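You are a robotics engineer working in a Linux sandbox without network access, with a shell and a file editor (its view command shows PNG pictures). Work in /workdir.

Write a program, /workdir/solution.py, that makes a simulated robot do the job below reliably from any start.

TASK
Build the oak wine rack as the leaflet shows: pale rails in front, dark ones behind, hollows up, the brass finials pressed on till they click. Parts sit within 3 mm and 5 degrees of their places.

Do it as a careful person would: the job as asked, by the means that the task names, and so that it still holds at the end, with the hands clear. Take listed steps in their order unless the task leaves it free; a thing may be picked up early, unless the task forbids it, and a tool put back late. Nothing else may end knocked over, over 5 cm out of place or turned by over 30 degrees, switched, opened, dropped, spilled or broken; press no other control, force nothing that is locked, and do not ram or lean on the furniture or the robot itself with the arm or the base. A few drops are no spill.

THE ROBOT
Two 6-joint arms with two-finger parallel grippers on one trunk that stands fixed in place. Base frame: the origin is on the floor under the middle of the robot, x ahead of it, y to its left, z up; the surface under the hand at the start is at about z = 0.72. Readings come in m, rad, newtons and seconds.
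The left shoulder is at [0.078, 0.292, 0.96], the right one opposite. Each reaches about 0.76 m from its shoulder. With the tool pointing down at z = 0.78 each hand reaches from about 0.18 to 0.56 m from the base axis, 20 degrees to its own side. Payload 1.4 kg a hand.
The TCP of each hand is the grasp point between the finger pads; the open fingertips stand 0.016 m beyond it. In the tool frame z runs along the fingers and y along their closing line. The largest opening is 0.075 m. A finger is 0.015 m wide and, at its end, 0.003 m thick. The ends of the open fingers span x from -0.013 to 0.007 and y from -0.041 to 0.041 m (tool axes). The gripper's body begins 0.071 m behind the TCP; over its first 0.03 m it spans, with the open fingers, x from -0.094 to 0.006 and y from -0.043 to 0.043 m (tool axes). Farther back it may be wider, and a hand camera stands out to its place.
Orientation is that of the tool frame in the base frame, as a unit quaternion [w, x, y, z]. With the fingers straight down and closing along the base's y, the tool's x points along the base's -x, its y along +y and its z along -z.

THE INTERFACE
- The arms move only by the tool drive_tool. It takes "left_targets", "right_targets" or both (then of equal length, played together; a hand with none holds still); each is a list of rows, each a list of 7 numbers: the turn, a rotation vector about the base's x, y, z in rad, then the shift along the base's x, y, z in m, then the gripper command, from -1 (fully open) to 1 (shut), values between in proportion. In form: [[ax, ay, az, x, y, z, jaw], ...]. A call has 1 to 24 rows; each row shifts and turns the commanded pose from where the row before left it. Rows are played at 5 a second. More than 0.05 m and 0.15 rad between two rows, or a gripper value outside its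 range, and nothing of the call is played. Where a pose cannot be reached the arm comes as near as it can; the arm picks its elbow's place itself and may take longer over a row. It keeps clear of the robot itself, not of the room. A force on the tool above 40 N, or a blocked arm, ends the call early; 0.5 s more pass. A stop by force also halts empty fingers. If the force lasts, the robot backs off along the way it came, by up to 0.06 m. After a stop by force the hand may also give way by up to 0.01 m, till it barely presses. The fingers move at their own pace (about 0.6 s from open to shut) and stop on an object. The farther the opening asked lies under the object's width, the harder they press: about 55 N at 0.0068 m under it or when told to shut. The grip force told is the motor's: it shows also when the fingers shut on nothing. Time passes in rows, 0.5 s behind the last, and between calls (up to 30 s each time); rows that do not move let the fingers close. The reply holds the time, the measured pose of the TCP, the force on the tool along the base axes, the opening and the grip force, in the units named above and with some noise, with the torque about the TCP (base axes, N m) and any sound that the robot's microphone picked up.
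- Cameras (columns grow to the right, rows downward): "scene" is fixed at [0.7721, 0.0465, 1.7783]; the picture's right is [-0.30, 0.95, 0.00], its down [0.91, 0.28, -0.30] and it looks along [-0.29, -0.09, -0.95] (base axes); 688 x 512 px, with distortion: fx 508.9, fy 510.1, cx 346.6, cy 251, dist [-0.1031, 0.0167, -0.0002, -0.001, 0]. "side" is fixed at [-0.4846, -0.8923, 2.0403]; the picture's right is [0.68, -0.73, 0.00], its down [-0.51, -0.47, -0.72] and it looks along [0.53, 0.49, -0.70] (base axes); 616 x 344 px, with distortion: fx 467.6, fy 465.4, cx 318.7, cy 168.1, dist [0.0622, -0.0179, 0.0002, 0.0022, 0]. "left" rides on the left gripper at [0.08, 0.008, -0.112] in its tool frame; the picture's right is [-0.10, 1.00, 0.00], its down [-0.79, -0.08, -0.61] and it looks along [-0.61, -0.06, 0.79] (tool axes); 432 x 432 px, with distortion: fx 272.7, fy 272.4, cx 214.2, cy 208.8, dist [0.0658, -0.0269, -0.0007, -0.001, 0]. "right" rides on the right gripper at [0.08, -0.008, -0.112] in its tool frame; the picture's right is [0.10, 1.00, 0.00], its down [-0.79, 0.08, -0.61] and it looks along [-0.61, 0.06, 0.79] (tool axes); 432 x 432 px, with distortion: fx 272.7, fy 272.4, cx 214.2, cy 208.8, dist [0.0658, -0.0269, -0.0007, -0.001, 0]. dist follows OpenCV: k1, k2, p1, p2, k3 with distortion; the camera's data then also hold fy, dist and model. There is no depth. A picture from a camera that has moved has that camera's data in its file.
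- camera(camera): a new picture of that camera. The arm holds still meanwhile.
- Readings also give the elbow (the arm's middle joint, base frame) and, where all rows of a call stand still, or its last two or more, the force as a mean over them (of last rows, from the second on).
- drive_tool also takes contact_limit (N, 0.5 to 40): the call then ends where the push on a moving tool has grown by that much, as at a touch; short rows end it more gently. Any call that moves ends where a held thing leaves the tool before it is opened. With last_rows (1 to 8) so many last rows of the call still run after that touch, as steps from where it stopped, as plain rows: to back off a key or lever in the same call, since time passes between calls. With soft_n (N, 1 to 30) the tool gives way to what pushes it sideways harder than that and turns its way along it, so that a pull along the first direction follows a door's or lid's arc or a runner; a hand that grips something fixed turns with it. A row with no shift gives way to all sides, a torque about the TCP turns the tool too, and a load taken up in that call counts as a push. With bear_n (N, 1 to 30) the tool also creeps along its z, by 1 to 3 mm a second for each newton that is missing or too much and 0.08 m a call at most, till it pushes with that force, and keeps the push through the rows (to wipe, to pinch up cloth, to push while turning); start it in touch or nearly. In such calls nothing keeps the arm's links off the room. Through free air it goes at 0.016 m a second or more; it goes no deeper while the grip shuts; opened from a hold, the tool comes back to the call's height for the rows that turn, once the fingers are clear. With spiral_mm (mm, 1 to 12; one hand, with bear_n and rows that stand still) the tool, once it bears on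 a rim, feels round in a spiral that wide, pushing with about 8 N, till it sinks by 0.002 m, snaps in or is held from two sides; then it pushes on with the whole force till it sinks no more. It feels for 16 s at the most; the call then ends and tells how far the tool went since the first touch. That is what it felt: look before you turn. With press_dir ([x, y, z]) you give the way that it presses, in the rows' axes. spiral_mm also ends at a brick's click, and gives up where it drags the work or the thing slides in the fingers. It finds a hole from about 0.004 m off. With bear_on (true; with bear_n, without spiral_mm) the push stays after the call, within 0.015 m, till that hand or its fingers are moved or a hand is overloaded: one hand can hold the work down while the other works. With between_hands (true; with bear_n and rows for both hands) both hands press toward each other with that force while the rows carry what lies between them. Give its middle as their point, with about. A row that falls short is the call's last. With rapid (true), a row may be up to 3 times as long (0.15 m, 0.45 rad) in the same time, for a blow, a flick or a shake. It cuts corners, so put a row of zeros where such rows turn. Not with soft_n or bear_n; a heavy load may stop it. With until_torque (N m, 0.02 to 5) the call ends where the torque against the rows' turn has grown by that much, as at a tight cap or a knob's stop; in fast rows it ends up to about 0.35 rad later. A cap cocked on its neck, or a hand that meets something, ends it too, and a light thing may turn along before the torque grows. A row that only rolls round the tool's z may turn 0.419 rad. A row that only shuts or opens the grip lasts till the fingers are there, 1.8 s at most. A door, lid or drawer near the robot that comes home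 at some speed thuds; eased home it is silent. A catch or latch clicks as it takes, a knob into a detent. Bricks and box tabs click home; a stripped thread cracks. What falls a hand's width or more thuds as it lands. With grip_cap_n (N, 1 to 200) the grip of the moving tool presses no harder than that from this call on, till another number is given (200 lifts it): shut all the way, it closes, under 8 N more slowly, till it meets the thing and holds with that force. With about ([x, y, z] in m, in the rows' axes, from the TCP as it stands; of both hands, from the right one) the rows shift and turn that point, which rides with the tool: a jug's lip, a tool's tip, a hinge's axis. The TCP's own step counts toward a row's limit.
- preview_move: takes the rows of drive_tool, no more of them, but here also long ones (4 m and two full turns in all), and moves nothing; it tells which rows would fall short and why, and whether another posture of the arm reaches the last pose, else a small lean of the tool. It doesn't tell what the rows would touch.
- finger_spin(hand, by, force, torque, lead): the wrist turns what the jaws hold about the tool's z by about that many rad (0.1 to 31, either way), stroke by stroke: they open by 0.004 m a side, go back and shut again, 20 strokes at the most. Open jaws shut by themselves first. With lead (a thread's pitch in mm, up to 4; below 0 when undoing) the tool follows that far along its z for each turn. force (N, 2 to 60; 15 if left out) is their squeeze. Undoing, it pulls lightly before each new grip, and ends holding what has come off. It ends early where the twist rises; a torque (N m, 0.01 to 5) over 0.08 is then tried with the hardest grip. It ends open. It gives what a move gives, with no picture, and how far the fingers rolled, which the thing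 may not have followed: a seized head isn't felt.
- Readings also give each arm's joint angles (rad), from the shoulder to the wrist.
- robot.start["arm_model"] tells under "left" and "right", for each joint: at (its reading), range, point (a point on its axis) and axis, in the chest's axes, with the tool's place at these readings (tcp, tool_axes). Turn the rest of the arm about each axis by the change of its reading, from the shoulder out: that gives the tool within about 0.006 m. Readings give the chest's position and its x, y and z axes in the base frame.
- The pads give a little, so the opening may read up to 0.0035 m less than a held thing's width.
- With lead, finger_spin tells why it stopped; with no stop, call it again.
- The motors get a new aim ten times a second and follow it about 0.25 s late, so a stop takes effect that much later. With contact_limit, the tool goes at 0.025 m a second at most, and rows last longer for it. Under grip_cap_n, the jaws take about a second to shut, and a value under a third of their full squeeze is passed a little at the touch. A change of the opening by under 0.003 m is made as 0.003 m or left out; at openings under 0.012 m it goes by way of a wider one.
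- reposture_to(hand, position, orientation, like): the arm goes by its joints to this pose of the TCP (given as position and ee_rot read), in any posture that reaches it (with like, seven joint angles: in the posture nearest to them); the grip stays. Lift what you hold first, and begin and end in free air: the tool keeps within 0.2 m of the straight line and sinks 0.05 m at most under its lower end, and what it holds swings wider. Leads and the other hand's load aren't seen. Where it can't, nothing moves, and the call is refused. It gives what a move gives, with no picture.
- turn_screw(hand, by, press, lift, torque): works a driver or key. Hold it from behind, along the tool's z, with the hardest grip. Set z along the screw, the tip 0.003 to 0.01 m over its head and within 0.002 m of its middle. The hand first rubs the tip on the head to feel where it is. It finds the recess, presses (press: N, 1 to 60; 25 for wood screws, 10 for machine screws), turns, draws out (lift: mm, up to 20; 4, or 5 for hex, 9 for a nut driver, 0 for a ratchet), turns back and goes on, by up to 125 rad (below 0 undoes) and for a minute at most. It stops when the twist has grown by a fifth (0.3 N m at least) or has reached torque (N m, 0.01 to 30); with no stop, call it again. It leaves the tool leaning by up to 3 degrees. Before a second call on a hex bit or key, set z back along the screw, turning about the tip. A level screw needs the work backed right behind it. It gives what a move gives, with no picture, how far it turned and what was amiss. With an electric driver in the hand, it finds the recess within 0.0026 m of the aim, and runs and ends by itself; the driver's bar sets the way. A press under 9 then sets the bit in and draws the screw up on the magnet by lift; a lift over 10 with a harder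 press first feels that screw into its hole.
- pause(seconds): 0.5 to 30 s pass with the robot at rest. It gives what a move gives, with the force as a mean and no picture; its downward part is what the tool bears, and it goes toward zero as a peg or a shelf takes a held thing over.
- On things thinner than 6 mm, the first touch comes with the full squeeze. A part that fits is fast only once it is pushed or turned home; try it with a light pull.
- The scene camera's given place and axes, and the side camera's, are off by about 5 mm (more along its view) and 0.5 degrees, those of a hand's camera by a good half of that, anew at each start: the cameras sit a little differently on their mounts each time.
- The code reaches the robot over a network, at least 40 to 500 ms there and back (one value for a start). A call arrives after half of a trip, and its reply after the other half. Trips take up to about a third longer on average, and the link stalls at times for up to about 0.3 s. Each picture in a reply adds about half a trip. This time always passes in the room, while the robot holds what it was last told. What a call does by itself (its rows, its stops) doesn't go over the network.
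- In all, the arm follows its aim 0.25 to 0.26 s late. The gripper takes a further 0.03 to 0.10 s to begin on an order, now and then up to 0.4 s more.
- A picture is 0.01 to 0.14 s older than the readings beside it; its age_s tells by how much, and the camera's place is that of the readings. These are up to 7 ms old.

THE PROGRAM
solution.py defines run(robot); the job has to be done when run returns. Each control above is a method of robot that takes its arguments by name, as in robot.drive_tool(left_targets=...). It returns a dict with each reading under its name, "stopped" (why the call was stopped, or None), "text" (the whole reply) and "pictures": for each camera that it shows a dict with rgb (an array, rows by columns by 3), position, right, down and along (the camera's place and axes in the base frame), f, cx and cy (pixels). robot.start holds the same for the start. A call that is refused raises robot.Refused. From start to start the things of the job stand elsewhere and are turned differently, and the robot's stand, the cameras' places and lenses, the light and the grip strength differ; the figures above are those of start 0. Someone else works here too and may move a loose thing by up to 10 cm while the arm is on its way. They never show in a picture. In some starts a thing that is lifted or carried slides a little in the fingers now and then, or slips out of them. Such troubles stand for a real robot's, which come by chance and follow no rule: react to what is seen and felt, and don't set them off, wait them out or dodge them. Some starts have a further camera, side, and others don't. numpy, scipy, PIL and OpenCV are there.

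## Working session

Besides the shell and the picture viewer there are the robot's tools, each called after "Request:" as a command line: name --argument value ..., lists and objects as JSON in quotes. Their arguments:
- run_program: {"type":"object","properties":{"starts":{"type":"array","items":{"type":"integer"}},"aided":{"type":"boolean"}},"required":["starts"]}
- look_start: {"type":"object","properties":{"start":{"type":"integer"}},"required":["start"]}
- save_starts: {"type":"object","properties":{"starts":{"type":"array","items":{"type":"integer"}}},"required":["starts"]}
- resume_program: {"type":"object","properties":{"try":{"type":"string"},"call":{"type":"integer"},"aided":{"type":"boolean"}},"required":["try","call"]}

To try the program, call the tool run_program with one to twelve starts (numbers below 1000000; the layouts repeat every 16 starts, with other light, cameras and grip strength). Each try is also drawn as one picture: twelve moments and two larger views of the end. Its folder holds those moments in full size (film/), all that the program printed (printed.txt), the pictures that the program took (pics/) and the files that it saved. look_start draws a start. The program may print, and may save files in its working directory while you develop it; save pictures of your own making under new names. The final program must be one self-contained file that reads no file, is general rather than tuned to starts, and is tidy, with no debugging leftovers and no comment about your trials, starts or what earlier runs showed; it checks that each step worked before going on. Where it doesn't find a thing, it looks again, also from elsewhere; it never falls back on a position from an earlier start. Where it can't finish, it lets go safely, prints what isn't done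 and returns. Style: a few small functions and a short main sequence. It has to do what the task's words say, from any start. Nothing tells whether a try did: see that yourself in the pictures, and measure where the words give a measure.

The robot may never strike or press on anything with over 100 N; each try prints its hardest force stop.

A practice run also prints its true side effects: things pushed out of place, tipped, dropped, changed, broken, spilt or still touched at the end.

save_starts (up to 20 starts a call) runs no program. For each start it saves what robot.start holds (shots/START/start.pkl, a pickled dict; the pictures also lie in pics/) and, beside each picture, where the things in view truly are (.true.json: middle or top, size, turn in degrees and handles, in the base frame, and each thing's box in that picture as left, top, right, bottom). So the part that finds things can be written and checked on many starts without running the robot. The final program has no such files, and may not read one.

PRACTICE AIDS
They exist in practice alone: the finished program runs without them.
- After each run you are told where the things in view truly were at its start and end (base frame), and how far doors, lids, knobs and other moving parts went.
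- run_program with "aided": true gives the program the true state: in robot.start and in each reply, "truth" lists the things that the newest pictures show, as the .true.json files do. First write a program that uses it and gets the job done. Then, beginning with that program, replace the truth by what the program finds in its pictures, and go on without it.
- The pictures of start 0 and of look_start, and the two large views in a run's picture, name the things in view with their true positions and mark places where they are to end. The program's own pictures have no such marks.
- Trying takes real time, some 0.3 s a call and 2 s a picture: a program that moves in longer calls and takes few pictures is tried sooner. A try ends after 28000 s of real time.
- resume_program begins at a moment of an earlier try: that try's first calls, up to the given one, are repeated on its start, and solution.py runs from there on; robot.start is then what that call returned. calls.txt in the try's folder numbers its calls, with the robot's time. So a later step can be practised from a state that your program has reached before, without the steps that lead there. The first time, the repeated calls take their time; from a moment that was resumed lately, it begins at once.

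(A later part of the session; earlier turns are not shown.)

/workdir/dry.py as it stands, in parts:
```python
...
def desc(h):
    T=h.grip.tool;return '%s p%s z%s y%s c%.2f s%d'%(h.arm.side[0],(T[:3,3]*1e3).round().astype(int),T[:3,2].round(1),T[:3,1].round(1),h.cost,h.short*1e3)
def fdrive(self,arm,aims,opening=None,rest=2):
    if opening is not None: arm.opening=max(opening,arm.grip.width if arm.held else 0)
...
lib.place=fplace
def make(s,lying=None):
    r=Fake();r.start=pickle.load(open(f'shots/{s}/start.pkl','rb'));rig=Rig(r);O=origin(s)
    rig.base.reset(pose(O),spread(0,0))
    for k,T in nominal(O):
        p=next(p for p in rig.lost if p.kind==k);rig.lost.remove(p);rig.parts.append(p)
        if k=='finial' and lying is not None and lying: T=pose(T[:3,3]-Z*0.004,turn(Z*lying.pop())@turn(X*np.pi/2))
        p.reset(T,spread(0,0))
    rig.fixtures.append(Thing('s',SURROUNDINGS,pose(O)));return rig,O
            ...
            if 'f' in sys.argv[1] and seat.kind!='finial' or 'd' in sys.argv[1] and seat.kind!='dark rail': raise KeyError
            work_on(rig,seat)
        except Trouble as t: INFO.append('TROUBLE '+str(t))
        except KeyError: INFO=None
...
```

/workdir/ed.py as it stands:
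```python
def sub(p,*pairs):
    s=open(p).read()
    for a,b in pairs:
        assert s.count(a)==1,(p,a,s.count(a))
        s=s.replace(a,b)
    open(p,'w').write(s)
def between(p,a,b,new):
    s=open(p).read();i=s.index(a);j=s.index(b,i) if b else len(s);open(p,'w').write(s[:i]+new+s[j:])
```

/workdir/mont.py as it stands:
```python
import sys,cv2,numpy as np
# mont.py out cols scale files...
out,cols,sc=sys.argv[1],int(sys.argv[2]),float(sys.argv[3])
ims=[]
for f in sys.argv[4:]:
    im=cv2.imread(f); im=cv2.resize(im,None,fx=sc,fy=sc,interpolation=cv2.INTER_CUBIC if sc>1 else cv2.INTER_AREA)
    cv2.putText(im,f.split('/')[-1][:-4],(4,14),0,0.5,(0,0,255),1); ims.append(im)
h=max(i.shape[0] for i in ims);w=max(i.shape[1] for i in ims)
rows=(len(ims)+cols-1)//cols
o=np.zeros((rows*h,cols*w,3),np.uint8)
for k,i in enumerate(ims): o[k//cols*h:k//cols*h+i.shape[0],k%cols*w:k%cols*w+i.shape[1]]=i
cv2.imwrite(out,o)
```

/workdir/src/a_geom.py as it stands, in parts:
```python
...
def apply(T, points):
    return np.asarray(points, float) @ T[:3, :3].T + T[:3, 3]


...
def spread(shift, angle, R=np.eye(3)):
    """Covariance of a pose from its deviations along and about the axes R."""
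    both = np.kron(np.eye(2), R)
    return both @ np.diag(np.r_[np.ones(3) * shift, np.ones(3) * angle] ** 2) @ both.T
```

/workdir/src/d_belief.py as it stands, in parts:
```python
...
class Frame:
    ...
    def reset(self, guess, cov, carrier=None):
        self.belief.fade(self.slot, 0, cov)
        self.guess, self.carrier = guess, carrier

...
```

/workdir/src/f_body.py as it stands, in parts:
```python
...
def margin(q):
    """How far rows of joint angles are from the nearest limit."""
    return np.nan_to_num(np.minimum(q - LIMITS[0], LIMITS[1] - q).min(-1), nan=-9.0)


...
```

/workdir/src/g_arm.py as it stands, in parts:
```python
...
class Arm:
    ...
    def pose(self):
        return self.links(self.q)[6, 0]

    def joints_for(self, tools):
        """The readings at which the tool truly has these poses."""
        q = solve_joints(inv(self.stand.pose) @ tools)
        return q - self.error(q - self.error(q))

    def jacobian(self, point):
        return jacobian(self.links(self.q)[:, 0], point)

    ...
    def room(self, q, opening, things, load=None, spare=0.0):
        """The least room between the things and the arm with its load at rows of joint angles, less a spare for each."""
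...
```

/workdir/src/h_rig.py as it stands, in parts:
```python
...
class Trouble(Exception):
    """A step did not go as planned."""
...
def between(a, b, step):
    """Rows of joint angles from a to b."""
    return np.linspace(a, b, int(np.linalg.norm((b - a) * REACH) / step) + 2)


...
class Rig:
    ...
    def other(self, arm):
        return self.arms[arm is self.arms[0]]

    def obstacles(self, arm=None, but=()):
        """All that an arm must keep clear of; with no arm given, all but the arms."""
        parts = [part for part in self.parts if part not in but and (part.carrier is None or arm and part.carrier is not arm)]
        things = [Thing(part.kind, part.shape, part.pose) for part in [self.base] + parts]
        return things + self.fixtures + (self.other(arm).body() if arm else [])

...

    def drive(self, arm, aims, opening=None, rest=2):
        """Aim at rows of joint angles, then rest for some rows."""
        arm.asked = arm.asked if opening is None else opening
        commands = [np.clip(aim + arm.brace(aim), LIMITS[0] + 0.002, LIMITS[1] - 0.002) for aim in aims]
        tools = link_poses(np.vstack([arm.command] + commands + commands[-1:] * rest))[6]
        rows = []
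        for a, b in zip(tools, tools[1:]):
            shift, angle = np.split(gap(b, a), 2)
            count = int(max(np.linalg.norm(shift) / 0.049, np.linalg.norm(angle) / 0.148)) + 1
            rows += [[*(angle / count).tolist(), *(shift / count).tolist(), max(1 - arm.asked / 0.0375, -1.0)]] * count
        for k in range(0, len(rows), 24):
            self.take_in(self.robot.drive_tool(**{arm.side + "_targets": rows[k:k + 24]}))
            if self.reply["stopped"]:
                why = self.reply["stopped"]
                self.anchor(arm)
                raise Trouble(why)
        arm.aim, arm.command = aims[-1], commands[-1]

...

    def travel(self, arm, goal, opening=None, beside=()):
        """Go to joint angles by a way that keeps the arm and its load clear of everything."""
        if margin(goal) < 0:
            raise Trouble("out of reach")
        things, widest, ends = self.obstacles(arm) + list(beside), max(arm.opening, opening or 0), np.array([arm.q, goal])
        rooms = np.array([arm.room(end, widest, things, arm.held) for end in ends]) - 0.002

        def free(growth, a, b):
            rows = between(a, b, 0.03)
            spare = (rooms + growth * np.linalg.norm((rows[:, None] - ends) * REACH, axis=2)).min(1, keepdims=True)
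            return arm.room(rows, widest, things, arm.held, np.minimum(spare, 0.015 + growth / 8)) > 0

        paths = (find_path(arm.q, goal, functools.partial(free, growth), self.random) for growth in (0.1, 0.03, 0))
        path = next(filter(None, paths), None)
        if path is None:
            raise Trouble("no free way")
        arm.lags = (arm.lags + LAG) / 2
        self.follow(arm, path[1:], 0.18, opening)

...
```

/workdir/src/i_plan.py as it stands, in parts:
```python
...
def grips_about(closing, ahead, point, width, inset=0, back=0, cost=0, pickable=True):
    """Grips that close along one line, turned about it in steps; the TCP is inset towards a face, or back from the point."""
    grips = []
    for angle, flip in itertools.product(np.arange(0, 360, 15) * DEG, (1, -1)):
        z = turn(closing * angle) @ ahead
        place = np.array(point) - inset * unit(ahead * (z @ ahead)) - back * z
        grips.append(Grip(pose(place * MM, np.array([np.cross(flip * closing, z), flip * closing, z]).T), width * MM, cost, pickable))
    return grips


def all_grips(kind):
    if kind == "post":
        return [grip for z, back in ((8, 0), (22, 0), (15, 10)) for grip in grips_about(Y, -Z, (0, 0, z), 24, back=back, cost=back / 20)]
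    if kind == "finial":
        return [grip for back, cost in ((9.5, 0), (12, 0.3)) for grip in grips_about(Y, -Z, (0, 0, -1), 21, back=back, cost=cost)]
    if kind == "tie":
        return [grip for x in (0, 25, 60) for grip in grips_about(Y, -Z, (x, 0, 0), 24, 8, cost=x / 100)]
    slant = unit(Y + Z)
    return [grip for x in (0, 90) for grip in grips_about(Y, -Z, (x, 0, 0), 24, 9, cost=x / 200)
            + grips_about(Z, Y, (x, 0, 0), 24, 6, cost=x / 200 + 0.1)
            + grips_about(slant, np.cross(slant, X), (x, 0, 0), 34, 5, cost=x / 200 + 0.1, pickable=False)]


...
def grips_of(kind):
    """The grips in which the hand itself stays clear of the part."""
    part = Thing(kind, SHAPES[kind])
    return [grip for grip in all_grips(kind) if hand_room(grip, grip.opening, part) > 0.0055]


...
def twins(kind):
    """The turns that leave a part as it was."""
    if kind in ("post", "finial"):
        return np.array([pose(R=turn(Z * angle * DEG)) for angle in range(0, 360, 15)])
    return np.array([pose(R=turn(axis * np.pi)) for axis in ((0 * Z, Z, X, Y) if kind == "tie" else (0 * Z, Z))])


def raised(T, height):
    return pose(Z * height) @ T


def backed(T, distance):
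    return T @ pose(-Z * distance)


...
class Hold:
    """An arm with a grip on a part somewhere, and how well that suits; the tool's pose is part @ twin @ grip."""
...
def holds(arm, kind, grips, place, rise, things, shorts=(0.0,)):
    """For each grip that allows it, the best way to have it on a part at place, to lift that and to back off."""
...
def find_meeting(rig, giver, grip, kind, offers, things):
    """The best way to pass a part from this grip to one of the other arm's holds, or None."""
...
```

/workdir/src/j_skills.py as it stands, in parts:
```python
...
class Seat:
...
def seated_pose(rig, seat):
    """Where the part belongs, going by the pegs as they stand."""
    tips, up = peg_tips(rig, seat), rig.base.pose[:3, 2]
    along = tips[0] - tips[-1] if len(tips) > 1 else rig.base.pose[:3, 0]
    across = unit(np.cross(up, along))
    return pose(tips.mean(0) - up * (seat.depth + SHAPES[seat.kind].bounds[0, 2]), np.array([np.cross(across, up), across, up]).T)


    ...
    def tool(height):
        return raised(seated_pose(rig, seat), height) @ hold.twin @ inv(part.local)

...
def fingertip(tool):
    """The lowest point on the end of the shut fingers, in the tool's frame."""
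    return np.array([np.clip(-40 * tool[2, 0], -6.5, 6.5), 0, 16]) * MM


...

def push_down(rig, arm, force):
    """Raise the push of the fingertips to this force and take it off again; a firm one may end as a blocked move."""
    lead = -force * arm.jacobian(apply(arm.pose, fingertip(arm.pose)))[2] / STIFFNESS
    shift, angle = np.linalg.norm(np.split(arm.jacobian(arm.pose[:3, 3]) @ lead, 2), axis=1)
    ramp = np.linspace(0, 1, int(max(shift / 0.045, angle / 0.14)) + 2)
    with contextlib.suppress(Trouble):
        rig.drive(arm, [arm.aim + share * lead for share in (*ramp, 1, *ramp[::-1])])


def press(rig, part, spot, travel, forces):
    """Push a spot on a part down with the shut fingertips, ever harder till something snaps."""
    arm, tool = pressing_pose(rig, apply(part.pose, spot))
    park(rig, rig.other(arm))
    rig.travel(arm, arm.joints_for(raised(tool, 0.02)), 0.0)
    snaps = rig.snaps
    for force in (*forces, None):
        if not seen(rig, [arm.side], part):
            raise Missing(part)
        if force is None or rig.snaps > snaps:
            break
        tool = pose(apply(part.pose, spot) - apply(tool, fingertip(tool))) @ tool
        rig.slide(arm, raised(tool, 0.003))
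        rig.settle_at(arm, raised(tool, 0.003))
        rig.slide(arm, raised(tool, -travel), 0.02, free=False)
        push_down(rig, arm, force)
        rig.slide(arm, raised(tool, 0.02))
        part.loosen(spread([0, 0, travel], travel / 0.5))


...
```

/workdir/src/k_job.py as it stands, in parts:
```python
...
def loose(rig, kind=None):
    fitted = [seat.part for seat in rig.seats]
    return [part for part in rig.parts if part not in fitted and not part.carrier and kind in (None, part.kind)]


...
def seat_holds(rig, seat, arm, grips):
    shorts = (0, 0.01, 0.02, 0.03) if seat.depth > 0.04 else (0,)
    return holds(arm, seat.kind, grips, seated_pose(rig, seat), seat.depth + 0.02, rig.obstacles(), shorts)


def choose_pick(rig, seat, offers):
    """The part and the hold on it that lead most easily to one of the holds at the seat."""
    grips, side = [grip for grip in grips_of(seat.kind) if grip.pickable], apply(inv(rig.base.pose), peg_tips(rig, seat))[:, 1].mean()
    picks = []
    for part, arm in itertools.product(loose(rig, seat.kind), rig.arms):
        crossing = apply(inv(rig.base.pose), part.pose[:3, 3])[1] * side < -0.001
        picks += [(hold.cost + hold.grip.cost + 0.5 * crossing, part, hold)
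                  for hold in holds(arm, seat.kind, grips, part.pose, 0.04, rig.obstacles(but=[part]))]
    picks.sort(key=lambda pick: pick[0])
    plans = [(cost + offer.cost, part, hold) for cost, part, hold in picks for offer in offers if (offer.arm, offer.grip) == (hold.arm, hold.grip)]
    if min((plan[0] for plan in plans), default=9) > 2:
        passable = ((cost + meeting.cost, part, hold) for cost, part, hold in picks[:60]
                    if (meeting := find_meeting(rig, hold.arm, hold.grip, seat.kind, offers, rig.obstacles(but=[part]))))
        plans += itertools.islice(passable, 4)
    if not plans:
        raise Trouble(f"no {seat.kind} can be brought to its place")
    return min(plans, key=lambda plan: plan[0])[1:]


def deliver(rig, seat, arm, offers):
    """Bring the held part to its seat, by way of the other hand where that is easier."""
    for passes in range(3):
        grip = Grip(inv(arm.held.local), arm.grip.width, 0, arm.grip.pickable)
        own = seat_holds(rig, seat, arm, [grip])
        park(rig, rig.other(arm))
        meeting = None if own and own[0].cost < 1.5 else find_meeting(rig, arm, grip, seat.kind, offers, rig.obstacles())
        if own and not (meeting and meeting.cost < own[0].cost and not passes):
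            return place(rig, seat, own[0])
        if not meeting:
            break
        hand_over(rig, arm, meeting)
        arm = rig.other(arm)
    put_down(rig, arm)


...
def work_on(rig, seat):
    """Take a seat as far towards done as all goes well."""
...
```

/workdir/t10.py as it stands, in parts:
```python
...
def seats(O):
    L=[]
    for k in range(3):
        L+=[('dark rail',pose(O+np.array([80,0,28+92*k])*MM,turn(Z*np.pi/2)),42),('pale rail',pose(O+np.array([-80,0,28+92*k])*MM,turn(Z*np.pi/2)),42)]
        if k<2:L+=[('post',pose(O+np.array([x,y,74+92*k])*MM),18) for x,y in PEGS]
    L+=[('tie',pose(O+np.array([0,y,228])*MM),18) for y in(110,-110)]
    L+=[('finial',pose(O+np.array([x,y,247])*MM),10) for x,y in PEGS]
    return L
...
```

```bash
cd /workdir && cat > t23.py <<'E'
from dry import *
import dry
s=14
rig,O=make(s,list(np.random.default_rng(s).uniform(0,6.28,4)));dry.INFO=[]
for seat in rig.seats[:16]:
    p=loose(rig,seat.kind)[0];p.reset(seated_pose(rig,seat),spread(0,0));seat.part=p
part=loose(rig,'finial')[2];arm=rig.arms[1];things=rig.obstacles(but=[part])
for g in grips_of('finial'):
  for tw in twins('finial'):
    T=part.pose@tw@g.tool
    if abs(T[2,1])>0.01 or T[2,2]>-0.6: continue
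    st=np.stack([T,backed(T,0.02),backed(T,0.045),raised(T,0.04)]);q=arm.joints_for(st)
    if margin(q).min()>-0.2: print(g.tool[:3,3]*1e3,T[:3,2],q[0],'m%.2f'%margin(q).min(),[(t.kind,round(arm.room(q,g.opening,[t])*1e3,1)) for t in things if arm.room(q,g.opening,[t])<0.01])
E
OMP_NUM_THREADS=1 python t23.py; python mont.py v/a.jpg 2 1.2 shots/14/pics/000_scene.png $(ls shots/*/pics/000_side.png | head -1)
```

```text
[6.72 0.   5.72] [-0.54 -0.45 -0.71] [ 0.51  1.01  0.18  1.15 -0.13 -0.13] m0.20 [('base', np.float64(-4.2)), ('pale rail', np.float64(-2.5)), ('pale rail', np.float64(-21.3)), ('pale rail', np.float64(-9.8)), ('post', np.float64(-12.8)), ('post', np.float64(-12.8)), ('tie', np.float64(-34.8))]
[8.23 0.   3.75] [-0.38 -0.32 -0.87] [ 0.49  0.76  0.44  0.88 -0.1  -0.18] m0.48 [('base', np.float64(1.9)), ('pale rail', np.float64(-7.9)), ('pale rail', np.float64(-17.8)), ('post', np.float64(-2.8)), ('post', np.float64(-10.3)), ('tie', np.float64(-27.4))]
[9.18 0.   1.46] [-0.2  -0.17 -0.97] [ 0.46  0.52  0.7   0.6  -0.06 -0.23] m0.74 [('base', np.float64(2.9)), ('pale rail', np.float64(3.8)), ('pale rail', np.float64(-7.0)), ('post', np.float64(-0.3)), ('tie', np.float64(2.2))]
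[ 9.5  0.  -1. ] [ 0. -0. -1.] [ 0.42  0.29  0.96  0.32 -0.   -0.28] m0.52 [('base', np.float64(4.5)), ('stand', np.float64(-8.2))]
[ 9.18  0.   -3.46] [ 0.2   0.17 -0.97] [ 0.34  0.09  1.21  0.02  0.09 -0.34] m0.27 [('base', np.float64(3.0)), ('stand', np.float64(-34.9))]
[ 8.23  0.   -5.75] [ 0.38  0.32 -0.87] [ 0.23 -0.01  1.45 -0.34  0.23 -0.41] m0.02 [('base', np.float64(2.1)), ('stand', np.float64(-56.8))]
[-8.23  0.   -5.75] [ 0.38  0.32 -0.87] [ 0.23 -0.01  1.45 -0.34  0.23 -0.41] m0.02 [('base', np.float64(2.1)), ('stand', np.float64(-56.8))]
[-9.18  0.   -3.46] [ 0.2   0.17 -0.97] [ 0.34  0.09  1.21  0.02  0.09 -0.34] m0.27 [('base', np.float64(3.0)), ('stand', np.float64(-34.9))]
[-9.5  0.  -1. ] [ 0.  0. -1.] [ 0.42  0.29  0.96  0.32 -0.   -0.28] m0.52 [('base', np.float64(4.5)), ('stand', np.float64(-8.2))]
[-9.18  0.    1.46] [-0.2  -0.17 -0.97] [ 0.46  0.52  0.7   0.6  -0.06 -0.23] m0.74 [('base', np.float64(2.9)), ('pale rail', np.float64(3.8)), ('pale rail', np.float64(-7.0)), ('post', np.float64(-0.3)), ('tie', np.float64(2.2))]
[-8.23  0.    3.75] [-0.38 -0.32 -0.87] [ 0.49  0.76  0.44  0.88 -0.1  -0.18] m0.48 [('base', np.float64(1.9)), ('pale rail', np.float64(-7.9)), ('pale rail', np.float64(-17.8)), ('post', np.float64(-2.8)), ('post', np.float64(-10.3)), ('tie', np.float64(-27.4))]
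[-6.72  0.    5.72] [-0.54 -0.45 -0.71] [ 0.51  1.01  0.18  1.15 -0.13 -0.13] m0.20 [('base', np.float64(-4.2)), ('pale rail', np.float64(-2.5)), ('pale rail', np.float64(-21.3)), ('pale rail', np.float64(-9.8)), ('post', np.float64(-12.8)), ('post', np.float64(-12.8)), ('tie', np.float64(-34.8))]
[8.49 0.   7.49] [-0.54 -0.45 -0.71] [ 0.51  1.01  0.17  1.16 -0.13 -0.13] m0.19 [('base', np.float64(-2.4)), ('pale rail', np.float64(-2.1)), ('pale rail', np.float64(-20.9)), ('pale rail', np.float64(-9.0)), ('post', np.float64(-13.3)), ('post', np.float64(-13.3)), ('tie', np.float64(-36.3))]
[10.39  0.    5.  ] [-0.38 -0.32 -0.87] [ 0.49  0.76  0.44  0.89 -0.1  -0.18] m0.47 [('base', np.float64(4.0)), ('pale rail', np.float64(-7.5)), ('pale rail', np.float64(-18.0)), ('post', np.float64(-3.8)), ('post', np.float64(-10.8)), ('tie', np.float64(-26.2))]
[11.59  0.    2.11] [-0.2  -0.17 -0.97] [ 0.46  0.51  0.7   0.61 -0.06 -0.23] m0.73 [('base', np.float64(5.3)), ('pale rail', np.float64(4.7)), ('pale rail', np.float64(-7.3)), ('post', np.float64(-0.4)), ('tie', np.float64(0.4))]
[12.  0. -1.] [ 0. -0. -1.] [ 0.42  0.28  0.96  0.33 -0.   -0.28] m0.52 [('base', np.float64(7.0)), ('stand', np.float64(-8.2))]
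[11.59  0.   -4.11] [ 0.2   0.17 -0.97] [ 0.34  0.08  1.21  0.03  0.09 -0.34] m0.27 [('base', np.float64(5.5)), ('stand', np.float64(-35.4))]
[10.39  0.   -7.  ] [ 0.38  0.32 -0.87] [ 0.23 -0.04  1.45 -0.32  0.23 -0.41] m0.03 [('base', np.float64(4.3)), ('stand', np.float64(-55.1))]
[-10.39   0.    -7.  ] [ 0.38  0.32 -0.87] [ 0.23 -0.04  1.45 -0.32  0.23 -0.41] m0.03 [('base', np.float64(4.3)), ('stand', np.float64(-55.1))]
[-11.59   0.    -4.11] [ 0.2   0.17 -0.97] [ 0.34  0.08  1.21  0.03  0.09 -0.34] m0.27 [('base', np.float64(5.5)), ('stand', np.float64(-35.4))]
[-12.   0.  -1.] [ 0.  0. -1.] [ 0.42  0.28  0.96  0.33 -0.   -0.28] m0.52 [('base', np.float64(7.0)), ('stand', np.float64(-8.2))]
[-11.59   0.     2.11] [-0.2  -0.17 -0.97] [ 0.46  0.51  0.7   0.61 -0.06 -0.23] m0.73 [('base', np.float64(5.3)), ('pale rail', np.float64(4.7)), ('pale rail', np.float64(-7.3)), ('post', np.float64(-0.4)), ('tie', np.float64(0.4))]
[-10.39   0.     5.  ] [-0.38 -0.32 -0.87] [ 0.49  0.76  0.44  0.89 -0.1  -0.18] m0.47 [('base', np.float64(4.0)), ('pale rail', np.float64(-7.5)), ('pale rail', np.float64(-18.0)), ('post', np.float64(-3.8)), ('post', np.float64(-10.8)), ('tie', np.float64(-26.2))]
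[-8.49  0.    7.49] [-0.54 -0.45 -0.71] [ 0.51  1.01  0.17  1.16 -0.13 -0.13] m0.19 [('base', np.float64(-2.4)), ('pale rail', np.float64(-2.1)), ('pale rail', np.float64(-20.9)), ('pale rail', np.float64(-9.0)), ('post', np.float64(-13.3)), ('post', np.float64(-13.3)), ('tie', np.float64(-36.3))]
```

View /workdir/v/a.jpg

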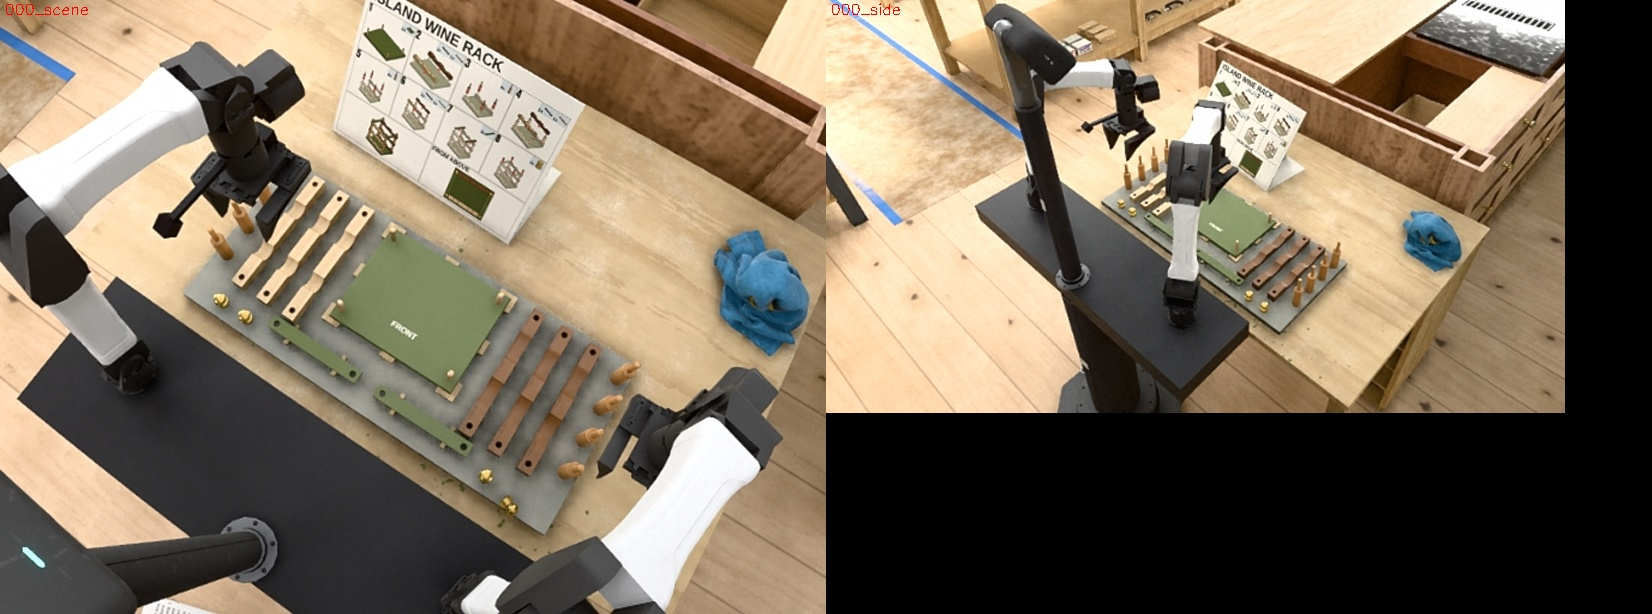

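```bash
cd /workdir && cat > t24.py <<'E'
from dry import *
import dry
for s in map(int,sys.argv[1:]):
    rig,O=make(s);dry.INFO=[];seat=rig.seats[0];print('==',s,O)
    offers=sorted((hold for arm in rig.arms for hold in seat_holds(rig, seat, arm, grips_of(seat.kind))),key=lambda hold: hold.cost + hold.grip.cost)
    print(len(offers),*[desc(h) for h in offers[:14]],sep='\n   ')
    grips=[g for g in grips_of(seat.kind) if g.pickable]
    for part in loose(rig,seat.kind):
        for arm in rig.arms:
            H=holds(arm,seat.kind,grips,part.pose,0.04,rig.obstacles(but=[part]));print('  part',(part.pose[:3,3]-O).round(3),arm.side,len(H),*[desc(h) for h in H[:(12 if part is loose(rig,seat.kind)[0] else 0)]],sep='\n      ' if part is loose(rig,seat.kind)[0] else ' ')
E
OMP_NUM_THREADS=1 python t24.py 3 8
```

```text
== 3 [ 0.52 -0.14  0.74]
19
   l p[ 0 -4  4] z[ 0.5  0.6 -0.6] y[0.  0.7 0.7] c0.72 s30
   r p[ 0 -4  4] z[-0.3  0.7 -0.7] y[-0.  -0.7 -0.7] c0.73 s30
   r p[ 0 -4  4] z[ 0.   0.7 -0.7] y[-0.  -0.7 -0.7] c0.74 s30
   r p[ 0 -4  4] z[-0.5  0.6 -0.6] y[-0.  -0.7 -0.7] c0.74 s30
   r p[ 0 -4  4] z[ 0.3  0.7 -0.7] y[-0.  -0.7 -0.7] c0.75 s30
   r p[ 0 -4  4] z[-0.3  0.7 -0.7] y[0.  0.7 0.7] c0.75 s30
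   r p[ 0 -4  4] z[ 0.   0.7 -0.7] y[0.  0.7 0.7] c0.81 s30
   r p[90 -4  4] z[-0.3  0.7 -0.7] y[-0.  -0.7 -0.7] c0.74 s30
   r p[90 -4  4] z[ 0.   0.7 -0.7] y[-0.  -0.7 -0.7] c0.75 s30
   r p[90 -4  4] z[-0.5  0.6 -0.6] y[-0.  -0.7 -0.7] c0.76 s30
   r p[90 -4  4] z[-0.3  0.7 -0.7] y[0.  0.7 0.7] c0.77 s30
   r p[90 -4  4] z[ 0.   0.7 -0.7] y[0.  0.7 0.7] c0.77 s30
   r p[90 -4  4] z[-0.7  0.5 -0.5] y[-0.  -0.7 -0.7] c0.78 s30
   r p[ 0 -4  4] z[ 0.3  0.7 -0.7] y[0.  0.7 0.7] c1.25 s30
  part
      [-0.02 -0.18  0.01]
      left
      0
  part
      [-0.02 -0.18  0.01]
      right
      13
      r p[0 0 9] z[ 0.  0. -1.] y[0. 1. 0.] c0.34 s0
      r p[0 0 9] z[ 0.  0. -1.] y[-0. -1. -0.] c0.34 s0
      r p[90  0  9] z[ 0.  0. -1.] y[-0. -1. -0.] c0.34 s0
      r p[90  0  9] z[-0.7  0.  -0.7] y[-0. -1. -0.] c0.35 s0
      r p[90  0  9] z[ 0.5  0.  -0.9] y[0. 1. 0.] c0.46 s0
      r p[0 0 9] z[-0.5  0.  -0.9] y[-0. -1. -0.] c0.46 s0
      r p[0 0 9] z[ 0.5  0.  -0.9] y[0. 1. 0.] c0.46 s0
      r p[90  0  9] z[-0.5  0.  -0.9] y[-0. -1. -0.] c0.46 s0
      r p[90  0  9] z[ 0.3  0.  -1. ] y[0. 1. 0.] c0.46 s0
      r p[0 0 9] z[ 0.3  0.  -1. ] y[0. 1. 0.] c0.46 s0
      r p[0 0 9] z[-0.3  0.  -1. ] y[-0. -1. -0.] c0.46 s0
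      r p[90  0  9] z[-0.3  0.  -1. ] y[-0. -1. -0.] c0.46 s0
  part [-0.02 -0.24  0.01] left 0
  part [-0.02 -0.24  0.01] right 13
  part [-0.02 -0.29  0.01] left 0
  part [-0.02 -0.29  0.01] right 10
== 8 [ 0.52 -0.09  0.74]
18
   l p[ 0 -4  4] z[ 0.5  0.6 -0.6] y[0.  0.7 0.7] c0.72 s30
   r p[ 0 -4  4] z[-0.3  0.7 -0.7] y[-0.  -0.7 -0.7] c0.73 s30
   l p[ 0 -4  4] z[ 0.3  0.7 -0.7] y[0.  0.7 0.7] c0.73 s30
   r p[ 0 -4  4] z[ 0.   0.7 -0.7] y[-0.  -0.7 -0.7] c0.74 s30
   r p[ 0 -4  4] z[-0.5  0.6 -0.6] y[-0.  -0.7 -0.7] c0.74 s30
   r p[ 0 -4  4] z[ 0.3  0.7 -0.7] y[-0.  -0.7 -0.7] c0.74 s30
   r p[ 0 -4  4] z[-0.3  0.7 -0.7] y[0.  0.7 0.7] c0.79 s30
   r p[ 0 -4  4] z[ 0.   0.7 -0.7] y[0.  0.7 0.7] c1.04 s30
   r p[90 -4  4] z[-0.3  0.7 -0.7] y[-0.  -0.7 -0.7] c0.73 s30
   r p[90 -4  4] z[ 0.   0.7 -0.7] y[-0.  -0.7 -0.7] c0.75 s30
   r p[90 -4  4] z[-0.5  0.6 -0.6] y[-0.  -0.7 -0.7] c0.75 s30
   r p[90 -4  4] z[-0.3  0.7 -0.7] y[0.  0.7 0.7] c0.77 s30
   r p[90 -4  4] z[-0.7  0.5 -0.5] y[-0.  -0.7 -0.7] c0.77 s30
   r p[90 -4  4] z[ 0.   0.7 -0.7] y[0.  0.7 0.7] c0.78 s30
  part
      [-0.02 -0.18  0.01]
      left
      0
  part
      [-0.02 -0.18  0.01]
      right
      13
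      r p[0 0 9] z[ 0.  0. -1.] y[0. 1. 0.] c0.34 s0
      r p[0 0 9] z[ 0.  0. -1.] y[-0. -1. -0.] c0.34 s0
      r p[90  0  9] z[ 0.  0. -1.] y[-0. -1. -0.] c0.34 s0
      r p[90  0  9] z[-0.7  0.  -0.7] y[-0. -1. -0.] c0.35 s0
      r p[90  0  9] z[ 0.5  0.  -0.9] y[0. 1. 0.] c0.46 s0
      r p[0 0 9] z[ 0.5  0.  -0.9] y[0. 1. 0.] c0.46 s0
      r p[0 0 9] z[-0.5  0.  -0.9] y[-0. -1. -0.] c0.46 s0
      r p[90  0  9] z[-0.5  0.  -0.9] y[-0. -1. -0.] c0.46 s0
      r p[90  0  9] z[ 0.3  0.  -1. ] y[0. 1. 0.] c0.46 s0
      r p[0 0 9] z[-0.3  0.  -1. ] y[-0. -1. -0.] c0.46 s0
      r p[0 0 9] z[ 0.3  0.  -1. ] y[0. 1. 0.] c0.46 s0
      r p[90  0  9] z[-0.3  0.  -1. ] y[-0. -1. -0.] c0.47 s0
  part [-0.02 -0.24  0.01] left 0
  part [-0.02 -0.24  0.01] right 13
  part [-0.02 -0.29  0.01] left 0
  part [-0.02 -0.29  0.01] right 10
```

```bash
cd /workdir && python - <<'E'
from ed import *
sub('src/i_plan.py',("np.arange(0, 360, 15) * DEG, (1, -1))","np.arange(0, 360, 7.5) * DEG, (1, -1))"),
('''        return [grip for back, cost in ((9.5, 0), (12, 0.3)) for grip in grips_about(Y, -Z, (0, 0, -1), 21, back=back, cost=cost)]
''','''        return [grip for back, cost in ((9.5, 0), (12, 0.3)) for grip in grips_about(Y, -Z, (0, 0, -1), 21, back=back, cost=cost)
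                + grips_about(Z, X, (0, 0, -1), 28, back=back, cost=cost + 1)[:2]]
'''),
('''    return [grip for x in (0, 90) for grip in grips_about(Y, -Z, (x, 0, 0), 24, 9, cost=x / 200)
            + grips_about(Z, Y, (x, 0, 0), 24, 6, cost=x / 200 + 0.1)
            + grips_about(slant, np.cross(slant, X), (x, 0, 0), 34, 5, cost=x / 200 + 0.1, pickable=False)]
''','''    return ([grip for x in (0, 90) for grip in grips_about(Y, -Z, (x, 0, 0), 24, 9, cost=x / 200)
             + grips_about(Z, Y, (x, 0, 0), 24, 6, cost=x / 200 + 0.1)]
            + [grip for x in (-90, 0, 90)
               for grip in grips_about(slant, np.cross(slant, X), (x, 0, 0), 34, 5, cost=abs(x) / 200 + 0.1, pickable=False)])
'''))
sub('src/h_rig.py',('''    def drive(self, arm, aims, opening=None, rest=2):''','''    def drive(self, arm, aims, opening=None, rest=2, rapid=False):'''),
('''            count = int(max(np.linalg.norm(shift) / 0.049, np.linalg.norm(angle) / 0.148)) + 1''','''            count = int(max(np.linalg.norm(shift) / 0.049, np.linalg.norm(angle) / 0.148) / (3 if rapid else 1)) + 1'''),
('''self.robot.drive_tool(**{arm.side + "_targets": rows[k:k + 24]})''','''self.robot.drive_tool(**{arm.side + "_targets": rows[k:k + 24]}, **{"rapid": True} if rapid else {})'''),
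("def travel(self, arm, goal, opening=None, beside=()):","def travel(self, arm, goal, opening=None):"),("self.obstacles(arm) + list(beside), max","self.obstacles(arm), max"))
between('src/j_skills.py','def push_down(','def press(','''def push_down(rig, arm, force):
    """Raise the push of the fingertips to this force and take it off again; a firm one may end as a blocked move."""
    lead = -force * arm.jacobian(apply(arm.pose, fingertip(arm.pose)))[2] / STIFFNESS
    with contextlib.suppress(Trouble):
        rig.drive(arm, [arm.aim + share * lead for share in (0.15, 0.4, 0.7, 1, 1, 1, 0.6, 0.3, 0)], rapid=True)


''')
sub('src/k_job.py',('''    if not plans:
        raise Trouble(f"no {seat.kind} can be brought to its place")
    return min(plans, key=lambda plan: plan[0])[1:]
''','''    if not picks:
        raise Trouble(f"no {seat.kind} can be picked up")
    return min(plans or picks, key=lambda plan: plan[0])[1:]
'''),
('''        if not meeting:
            break
''','''        if not meeting and not passes:
            detours = [Hold(rig.other(arm), other, None, 0) for other in grips_of(seat.kind) if other.pickable and other.tool[2, 2] < -0.7]
            meeting = find_meeting(rig, arm, grip, seat.kind, rig.random.permutation(detours), rig.obstacles())
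        if not meeting:
            break
'''))
sub('dry.py',("def fdrive(self,arm,aims,opening=None,rest=2):","def fdrive(self,arm,aims,opening=None,rest=2,rapid=False):"),
("            work_on(rig,seat)\n","            for _ in range(3):\n                if not seat.part: work_on(rig,seat)\n"),
("def make(s","_pd=lib.put_down\ndef fpd(rig,arm): INFO.append('PUTDOWN');_pd(rig,arm)\nlib.put_down=fpd\ndef make(s"))
E
(OMP_NUM_THREADS=1 timeout 570 python dry.py l 3 14 2 13 > v/dry0.txt 2>&1 &  OMP_NUM_THREADS=1 timeout 570 python dry.py l 8 15 5 9 > v/dry1.txt 2>&1; wait); cat v/dry0.txt v/dry1.txt
```

```text
== 3 [ 0.52 -0.14  0.74]
0 dark rail [0, 1] 2 G r p[90  0  9] z[-0.8  0.  -0.6] y[-0. -1. -0.] c0.28 s0 3 G l p[ 0 -4  4] z[ 0.5  0.6 -0.6] y[0.  0.7 0.7] c0.82 s0 2 P c0.72 s30 2 cams2 11s
6 dark rail [0, 1] 3 G r p[0 0 9] z[ 0.  0. -1.] y[0. 1. 0.] c0.34 s0 4 2 G l p[90  0  9] z[-1.   0.  -0.1] y[-0. -1. -0.] c0.62 s0 P c0.17 s0 3 cams2 6s
12 dark rail [0, 1] 4 G r p[0 0 9] z[ 0.  0. -1.] y[0. 1. 0.] c0.35 s0 3 2 G l p[90  0  9] z[-1.   0.  -0.1] y[-0. -1. -0.] c0.62 s0 3 P c0.17 s0 3 cams2 8s
16 finial [0] 4 G r p[10  0 -1] z[-1.  0. -0.] y[-0. -1. -0.] c0.46 s0 P c0.16 s0 3 cams2 press r give [  0  -7  -5 -14  -6  -1] z[ 0.8 -0.1 -0.6] WEAK 2 9s
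17 finial [1] 3 G r p[10  0 -1] z[-1.  0. -0.] y[-0. -1. -0.] c0.40 s0 P c0.17 s0 2 cams2 press r give [  0  -7  -4 -11  -3   0] z[ 0.6 -0.2 -0.8] WEAK 3 5s
19 finial [3] 3 G r p[-7  0  9] z[ 0.6  0.  -0.8] y[-0. -1. -0.] c0.58 s0 P c0.73 s0 2 cams1 press r give [ 0 -5 -3 -3  0  0] z[ 0.3  0.1 -1. ] 2 10s
== 14 [0.42 0.01 0.74]
12 dark rail [0, 1] 3 G r p[0 0 9] z[ 0.  0. -1.] y[0. 1. 0.] c0.34 s0 PUTDOWN G r p[0 0 9] z[ 0.  0. -1.] y[0. 1. 0.] c0.34 s0 PUTDOWN G r p[0 0 9] z[ 0.  0. -1.] y[0. 1. 0.] c0.34 s0 PUTDOWN 10s
17 finial [1] G r p[ 9  0 -3] z[-1.   0.   0.3] y[0. 1. 0.] c0.59 s0 PUTDOWN 4 G r p[10  0 -1] z[-1.  0. -0.] y[-0. -1. -0.] c0.47 s0 P c0.15 s0 2 cams2 press r give [ 0 -6 -4 -7  0  0] z[ 0.4  0.1 -0.9] 3 29s
18 finial [2] G l p[-9  0 -2] z[1.  0.  0.1] y[-0. -1. -0.] c0.52 s0 PUTDOWN 2 3 G l p[-9  0  0] z[ 1.   0.  -0.1] y[0. 1. 0.] c0.58 s0 P c0.11 s0 3 cams2 press l give [ 0 -4 -3 -1  0  0] z[ 0.2 -0.1 -1. ] 3 19s
19 finial [3] 3 G l p[ 9  0 -3] z[-1.   0.   0.3] y[0. 1. 0.] c0.59 s0 PUTDOWN 2 2 G l p[-10   0  -1] z[1. 0. 0.] y[0. 1. 0.] c0.48 s0 P c0.15 s0 3 cams2 press r give [ 0 -4 -3 -1  0  0] z[ 0.2  0.2 -1. ] 3 15s
== 2 [0.57 0.01 0.74]
0 dark rail [0, 1] 2 G r p[90  0  9] z[-0.8  0.  -0.6] y[-0. -1. -0.] c0.25 s0 4 2 G l p[ 0 -4  4] z[ 0.5  0.6 -0.6] y[0.  0.7 0.7] c0.83 s0 P c0.73 s30 2 cams2 9s
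6 dark rail [0, 1] 3 G r p[90  0  9] z[-0.8  0.  -0.6] y[-0. -1. -0.] c0.26 s0 3 2 G l p[ 0 -4  4] z[ 0.5  0.6 -0.6] y[0.  0.7 0.7] c0.17 s0 P c0.07 s0 3 cams2 10s
12 dark rail [0, 1] 4 G r p[90  0  9] z[-0.8  0.  -0.6] y[-0. -1. -0.] c0.27 s0 4 G l p[ 0 -4  4] z[ 0.5  0.6 -0.6] y[0.  0.7 0.7] c0.17 s0 2 P c0.07 s0 3 cams2 7s
16 finial [0] 2 3 G l p[10  0 -1] z[-1.  0. -0.] y[-0. -1. -0.] c0.43 s0 P c0.16 s0 3 cams2 press l give [  0  -7  -4 -10 -10   0] z[ 0.2 -0.9 -0.2] WEAK 2 10s
17 finial [1] G r p[10  0 -1] z[-1.  0. -0.] y[-0. -1. -0.] c0.39 s0 P c0.15 s0 2 cams2 press r give [  0  -7  -5 -11   9   0] z[ 0.2  0.9 -0.2] WEAK 3 7s
19 finial [3] 2 G l p[-10   0  -1] z[1. 0. 0.] y[-0. -1. -0.] c0.41 s0 PUTDOWN 2 G l p[10  0 -1] z[-1.  0. -0.] y[-0. -1. -0.] c0.47 s0 P c0.08 s0 4 cams2 press r give [ 0 -6 -4 -7  0  0] z[ 0.4  0.2 -0.9] 3 14s
== 13 [0.52 0.06 0.74]
0 dark rail [0, 1] 2 G l p[90  0  9] z[-0.8  0.  -0.6] y[-0. -1. -0.] c0.32 s0 3 2 G r p[ 0 -4  4] z[-0.5  0.6 -0.6] y[-0.  -0.7 -0.7] c0.82 s0 2 P c0.72 s30 2 cams2 8s
6 dark rail [0, 1] 2 2 G l p[90  0  9] z[-0.8  0.  -0.6] y[-0. -1. -0.] c0.32 s0 2 2 G r p[ 0 -4  4] z[-0.5  0.6 -0.6] y[-0.  -0.7 -0.7] c0.16 s0 2 P c0.06 s0 2 cams2 10s
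12 dark rail [0, 1] 3 G r p[90  0  9] z[-0.8  0.  -0.6] y[-0. -1. -0.] c0.43 s0 4 2 G l p[ 0 -4  4] z[ 0.5  0.6 -0.6] y[0.  0.7 0.7] c0.17 s0 2 P c0.07 s0 2 cams2 12s
16 finial [0] 2 2 G l p[10  0 -1] z[-1.  0. -0.] y[-0. -1. -0.] c0.39 s0 P c0.16 s0 2 cams2 press l give [  0  -7  -4 -12   0  -1] z[ 0.6  0.  -0.8] WEAK 3 11s
== 8 [ 0.52 -0.09  0.74]
0 dark rail [0, 1] G r p[90  0  9] z[ 0.  0. -1.] y[-0. -1. -0.] c0.34 s0 3 G l p[-90  -4   4] z[ 0.5  0.6 -0.6] y[0.  0.7 0.7] c1.28 s0 P c0.73 s30 2 cams2 7s
6 dark rail [0, 1] 4 G r p[90  0  9] z[-0.8  0.  -0.6] y[-0. -1. -0.] c0.38 s0 3 2 G l p[ 0 -4  4] z[ 0.5  0.6 -0.6] y[0.  0.7 0.7] c0.16 s0 2 P c0.06 s0 3 cams2 8s
12 dark rail [0, 1] 2 G r p[90  0  9] z[-0.8  0.  -0.6] y[-0. -1. -0.] c0.55 s0 5 2 G l p[ 0 -4  4] z[ 0.6  0.6 -0.6] y[0.  0.7 0.7] c0.16 s0 3 P c0.06 s0 3 cams2 11s
16 finial [0] 2 2 G l p[10  0 -1] z[-1.  0. -0.] y[-0. -1. -0.] c0.42 s0 P c0.14 s0 2 cams2 press l give [  0  -7  -5 -15   2   1] z[ 0.7 -0.2 -0.7] WEAK 3 9s
17 finial [1] 2 G r p[10  0 -1] z[-1.  0. -0.] y[-0. -1. -0.] c0.43 s0 P c0.17 s0 2 cams2 press r give [  0  -7  -4 -11  -2   0] z[ 0.6 -0.1 -0.8] WEAK 3 7s
19 finial [3] 3 G r p[7 0 9] z[-0.6  0.  -0.8] y[0. 1. 0.] c0.58 s0 P c0.27 s0 4 cams1 press r give [ 0 -5 -3 -3  0  0] z[ 0.3  0.1 -1. ] 2 7s
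== 15 [ 0.47 -0.04  0.74]
12 dark rail [0, 1] 2 G r p[90  0  9] z[-0.6  0.  -0.8] y[-0. -1. -0.] c0.49 s0 3 2 G l p[ 0 -6  0] z[0.4 0.9 0. ] y[0. 0. 1.] c0.22 s0 P c0.12 s0 2 cams2 9s
16 finial [0] 2 2 G l p[10  0 -1] z[-1.  0. -0.] y[-0. -1. -0.] c0.42 s0 P c0.15 s0 2 cams2 press l give [  0  -7  -4 -11  -3   0] z[ 0.4 -0.5 -0.8] WEAK 3 11s
18 finial [2] 2 G r p[-10   0  -1] z[1. 0. 0.] y[-0. -1. -0.] c0.40 s0 PUTDOWN 2 G r p[-10   0  -1] z[1. 0. 0.] y[0. 1. 0.] c0.47 s0 P c0.09 s0 4 cams2 press l give [ 0 -5 -3 -3  0  0] z[ 0.3 -0.1 -1. ] 3 22s
19 finial [3] G r p[10  0 -1] z[-1.  0. -0.] y[0. 1. 0.] c0.41 s0 PUTDOWN 2 2 G r p[9 0 1] z[-1.   0.  -0.3] y[-0. -1. -0.] c0.65 s0 P c0.06 s0 4 2 cams2 press r give [ 0 -4 -3 -3  0  0] z[ 0.3  0.1 -1. ] 2 2 13s
== 5 [ 0.47 -0.14  0.74]
12 dark rail [0, 1] 2 G r p[0 0 9] z[ 0.  0. -1.] y[0. 1. 0.] c0.36 s0 4 2 G l p[90  0  9] z[-1.   0.  -0.1] y[-0. -1. -0.] c0.58 s0 2 P c0.13 s0 3 cams2 12s
17 finial [1] 2 G r p[-10   0   6] z[ 0.8  0.  -0.6] y[-0. -1. -0.] c0.54 s0 P c0.69 s0 2 cams1 press r give [ 0 -6 -4 -7  0  0] z[ 0.4  0.1 -0.9] 3 7s
19 finial [3] 2 G r p[10  0 -1] z[-1.  0. -0.] y[0. 1. 0.] c0.42 s0 PUTDOWN 2 2 G r p[9 0 1] z[-1.   0.  -0.3] y[-0. -1. -0.] c0.65 s0 P c0.11 s0 4 cams2 press r give [ 0 -4 -3 -1  0  0] z[ 0.2  0.  -1. ] 3 13s
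== 9 [ 0.47 -0.04  0.74]
12 dark rail [0, 1] 2 G r p[90  0  9] z[-0.6  0.  -0.8] y[-0. -1. -0.] c0.49 s0 3 2 G l p[ 0 -6  0] z[0.4 0.9 0. ] y[0. 0. 1.] c0.22 s0 P c0.12 s0 2 cams2 11s
16 finial [0] 3 G r p[-10   0  -1] z[1. 0. 0.] y[0. 1. 0.] c0.40 s0 P c0.15 s0 3 cams2 press l give [  0  -7  -4 -11  -3   0] z[ 0.4 -0.5 -0.8] WEAK 2 15s
19 finial [3] 3 G l p[-10   0  -1] z[1. 0. 0.] y[-0. -1. -0.] c0.41 s0 PUTDOWN 3 G l p[10  0 -1] z[-1.  0. -0.] y[-0. -1. -0.] c0.46 s0 P c0.09 s0 3 cams2 press r give [ 0 -4 -3 -3  0  0] z[ 0.3  0.1 -1. ] 4 13s
```

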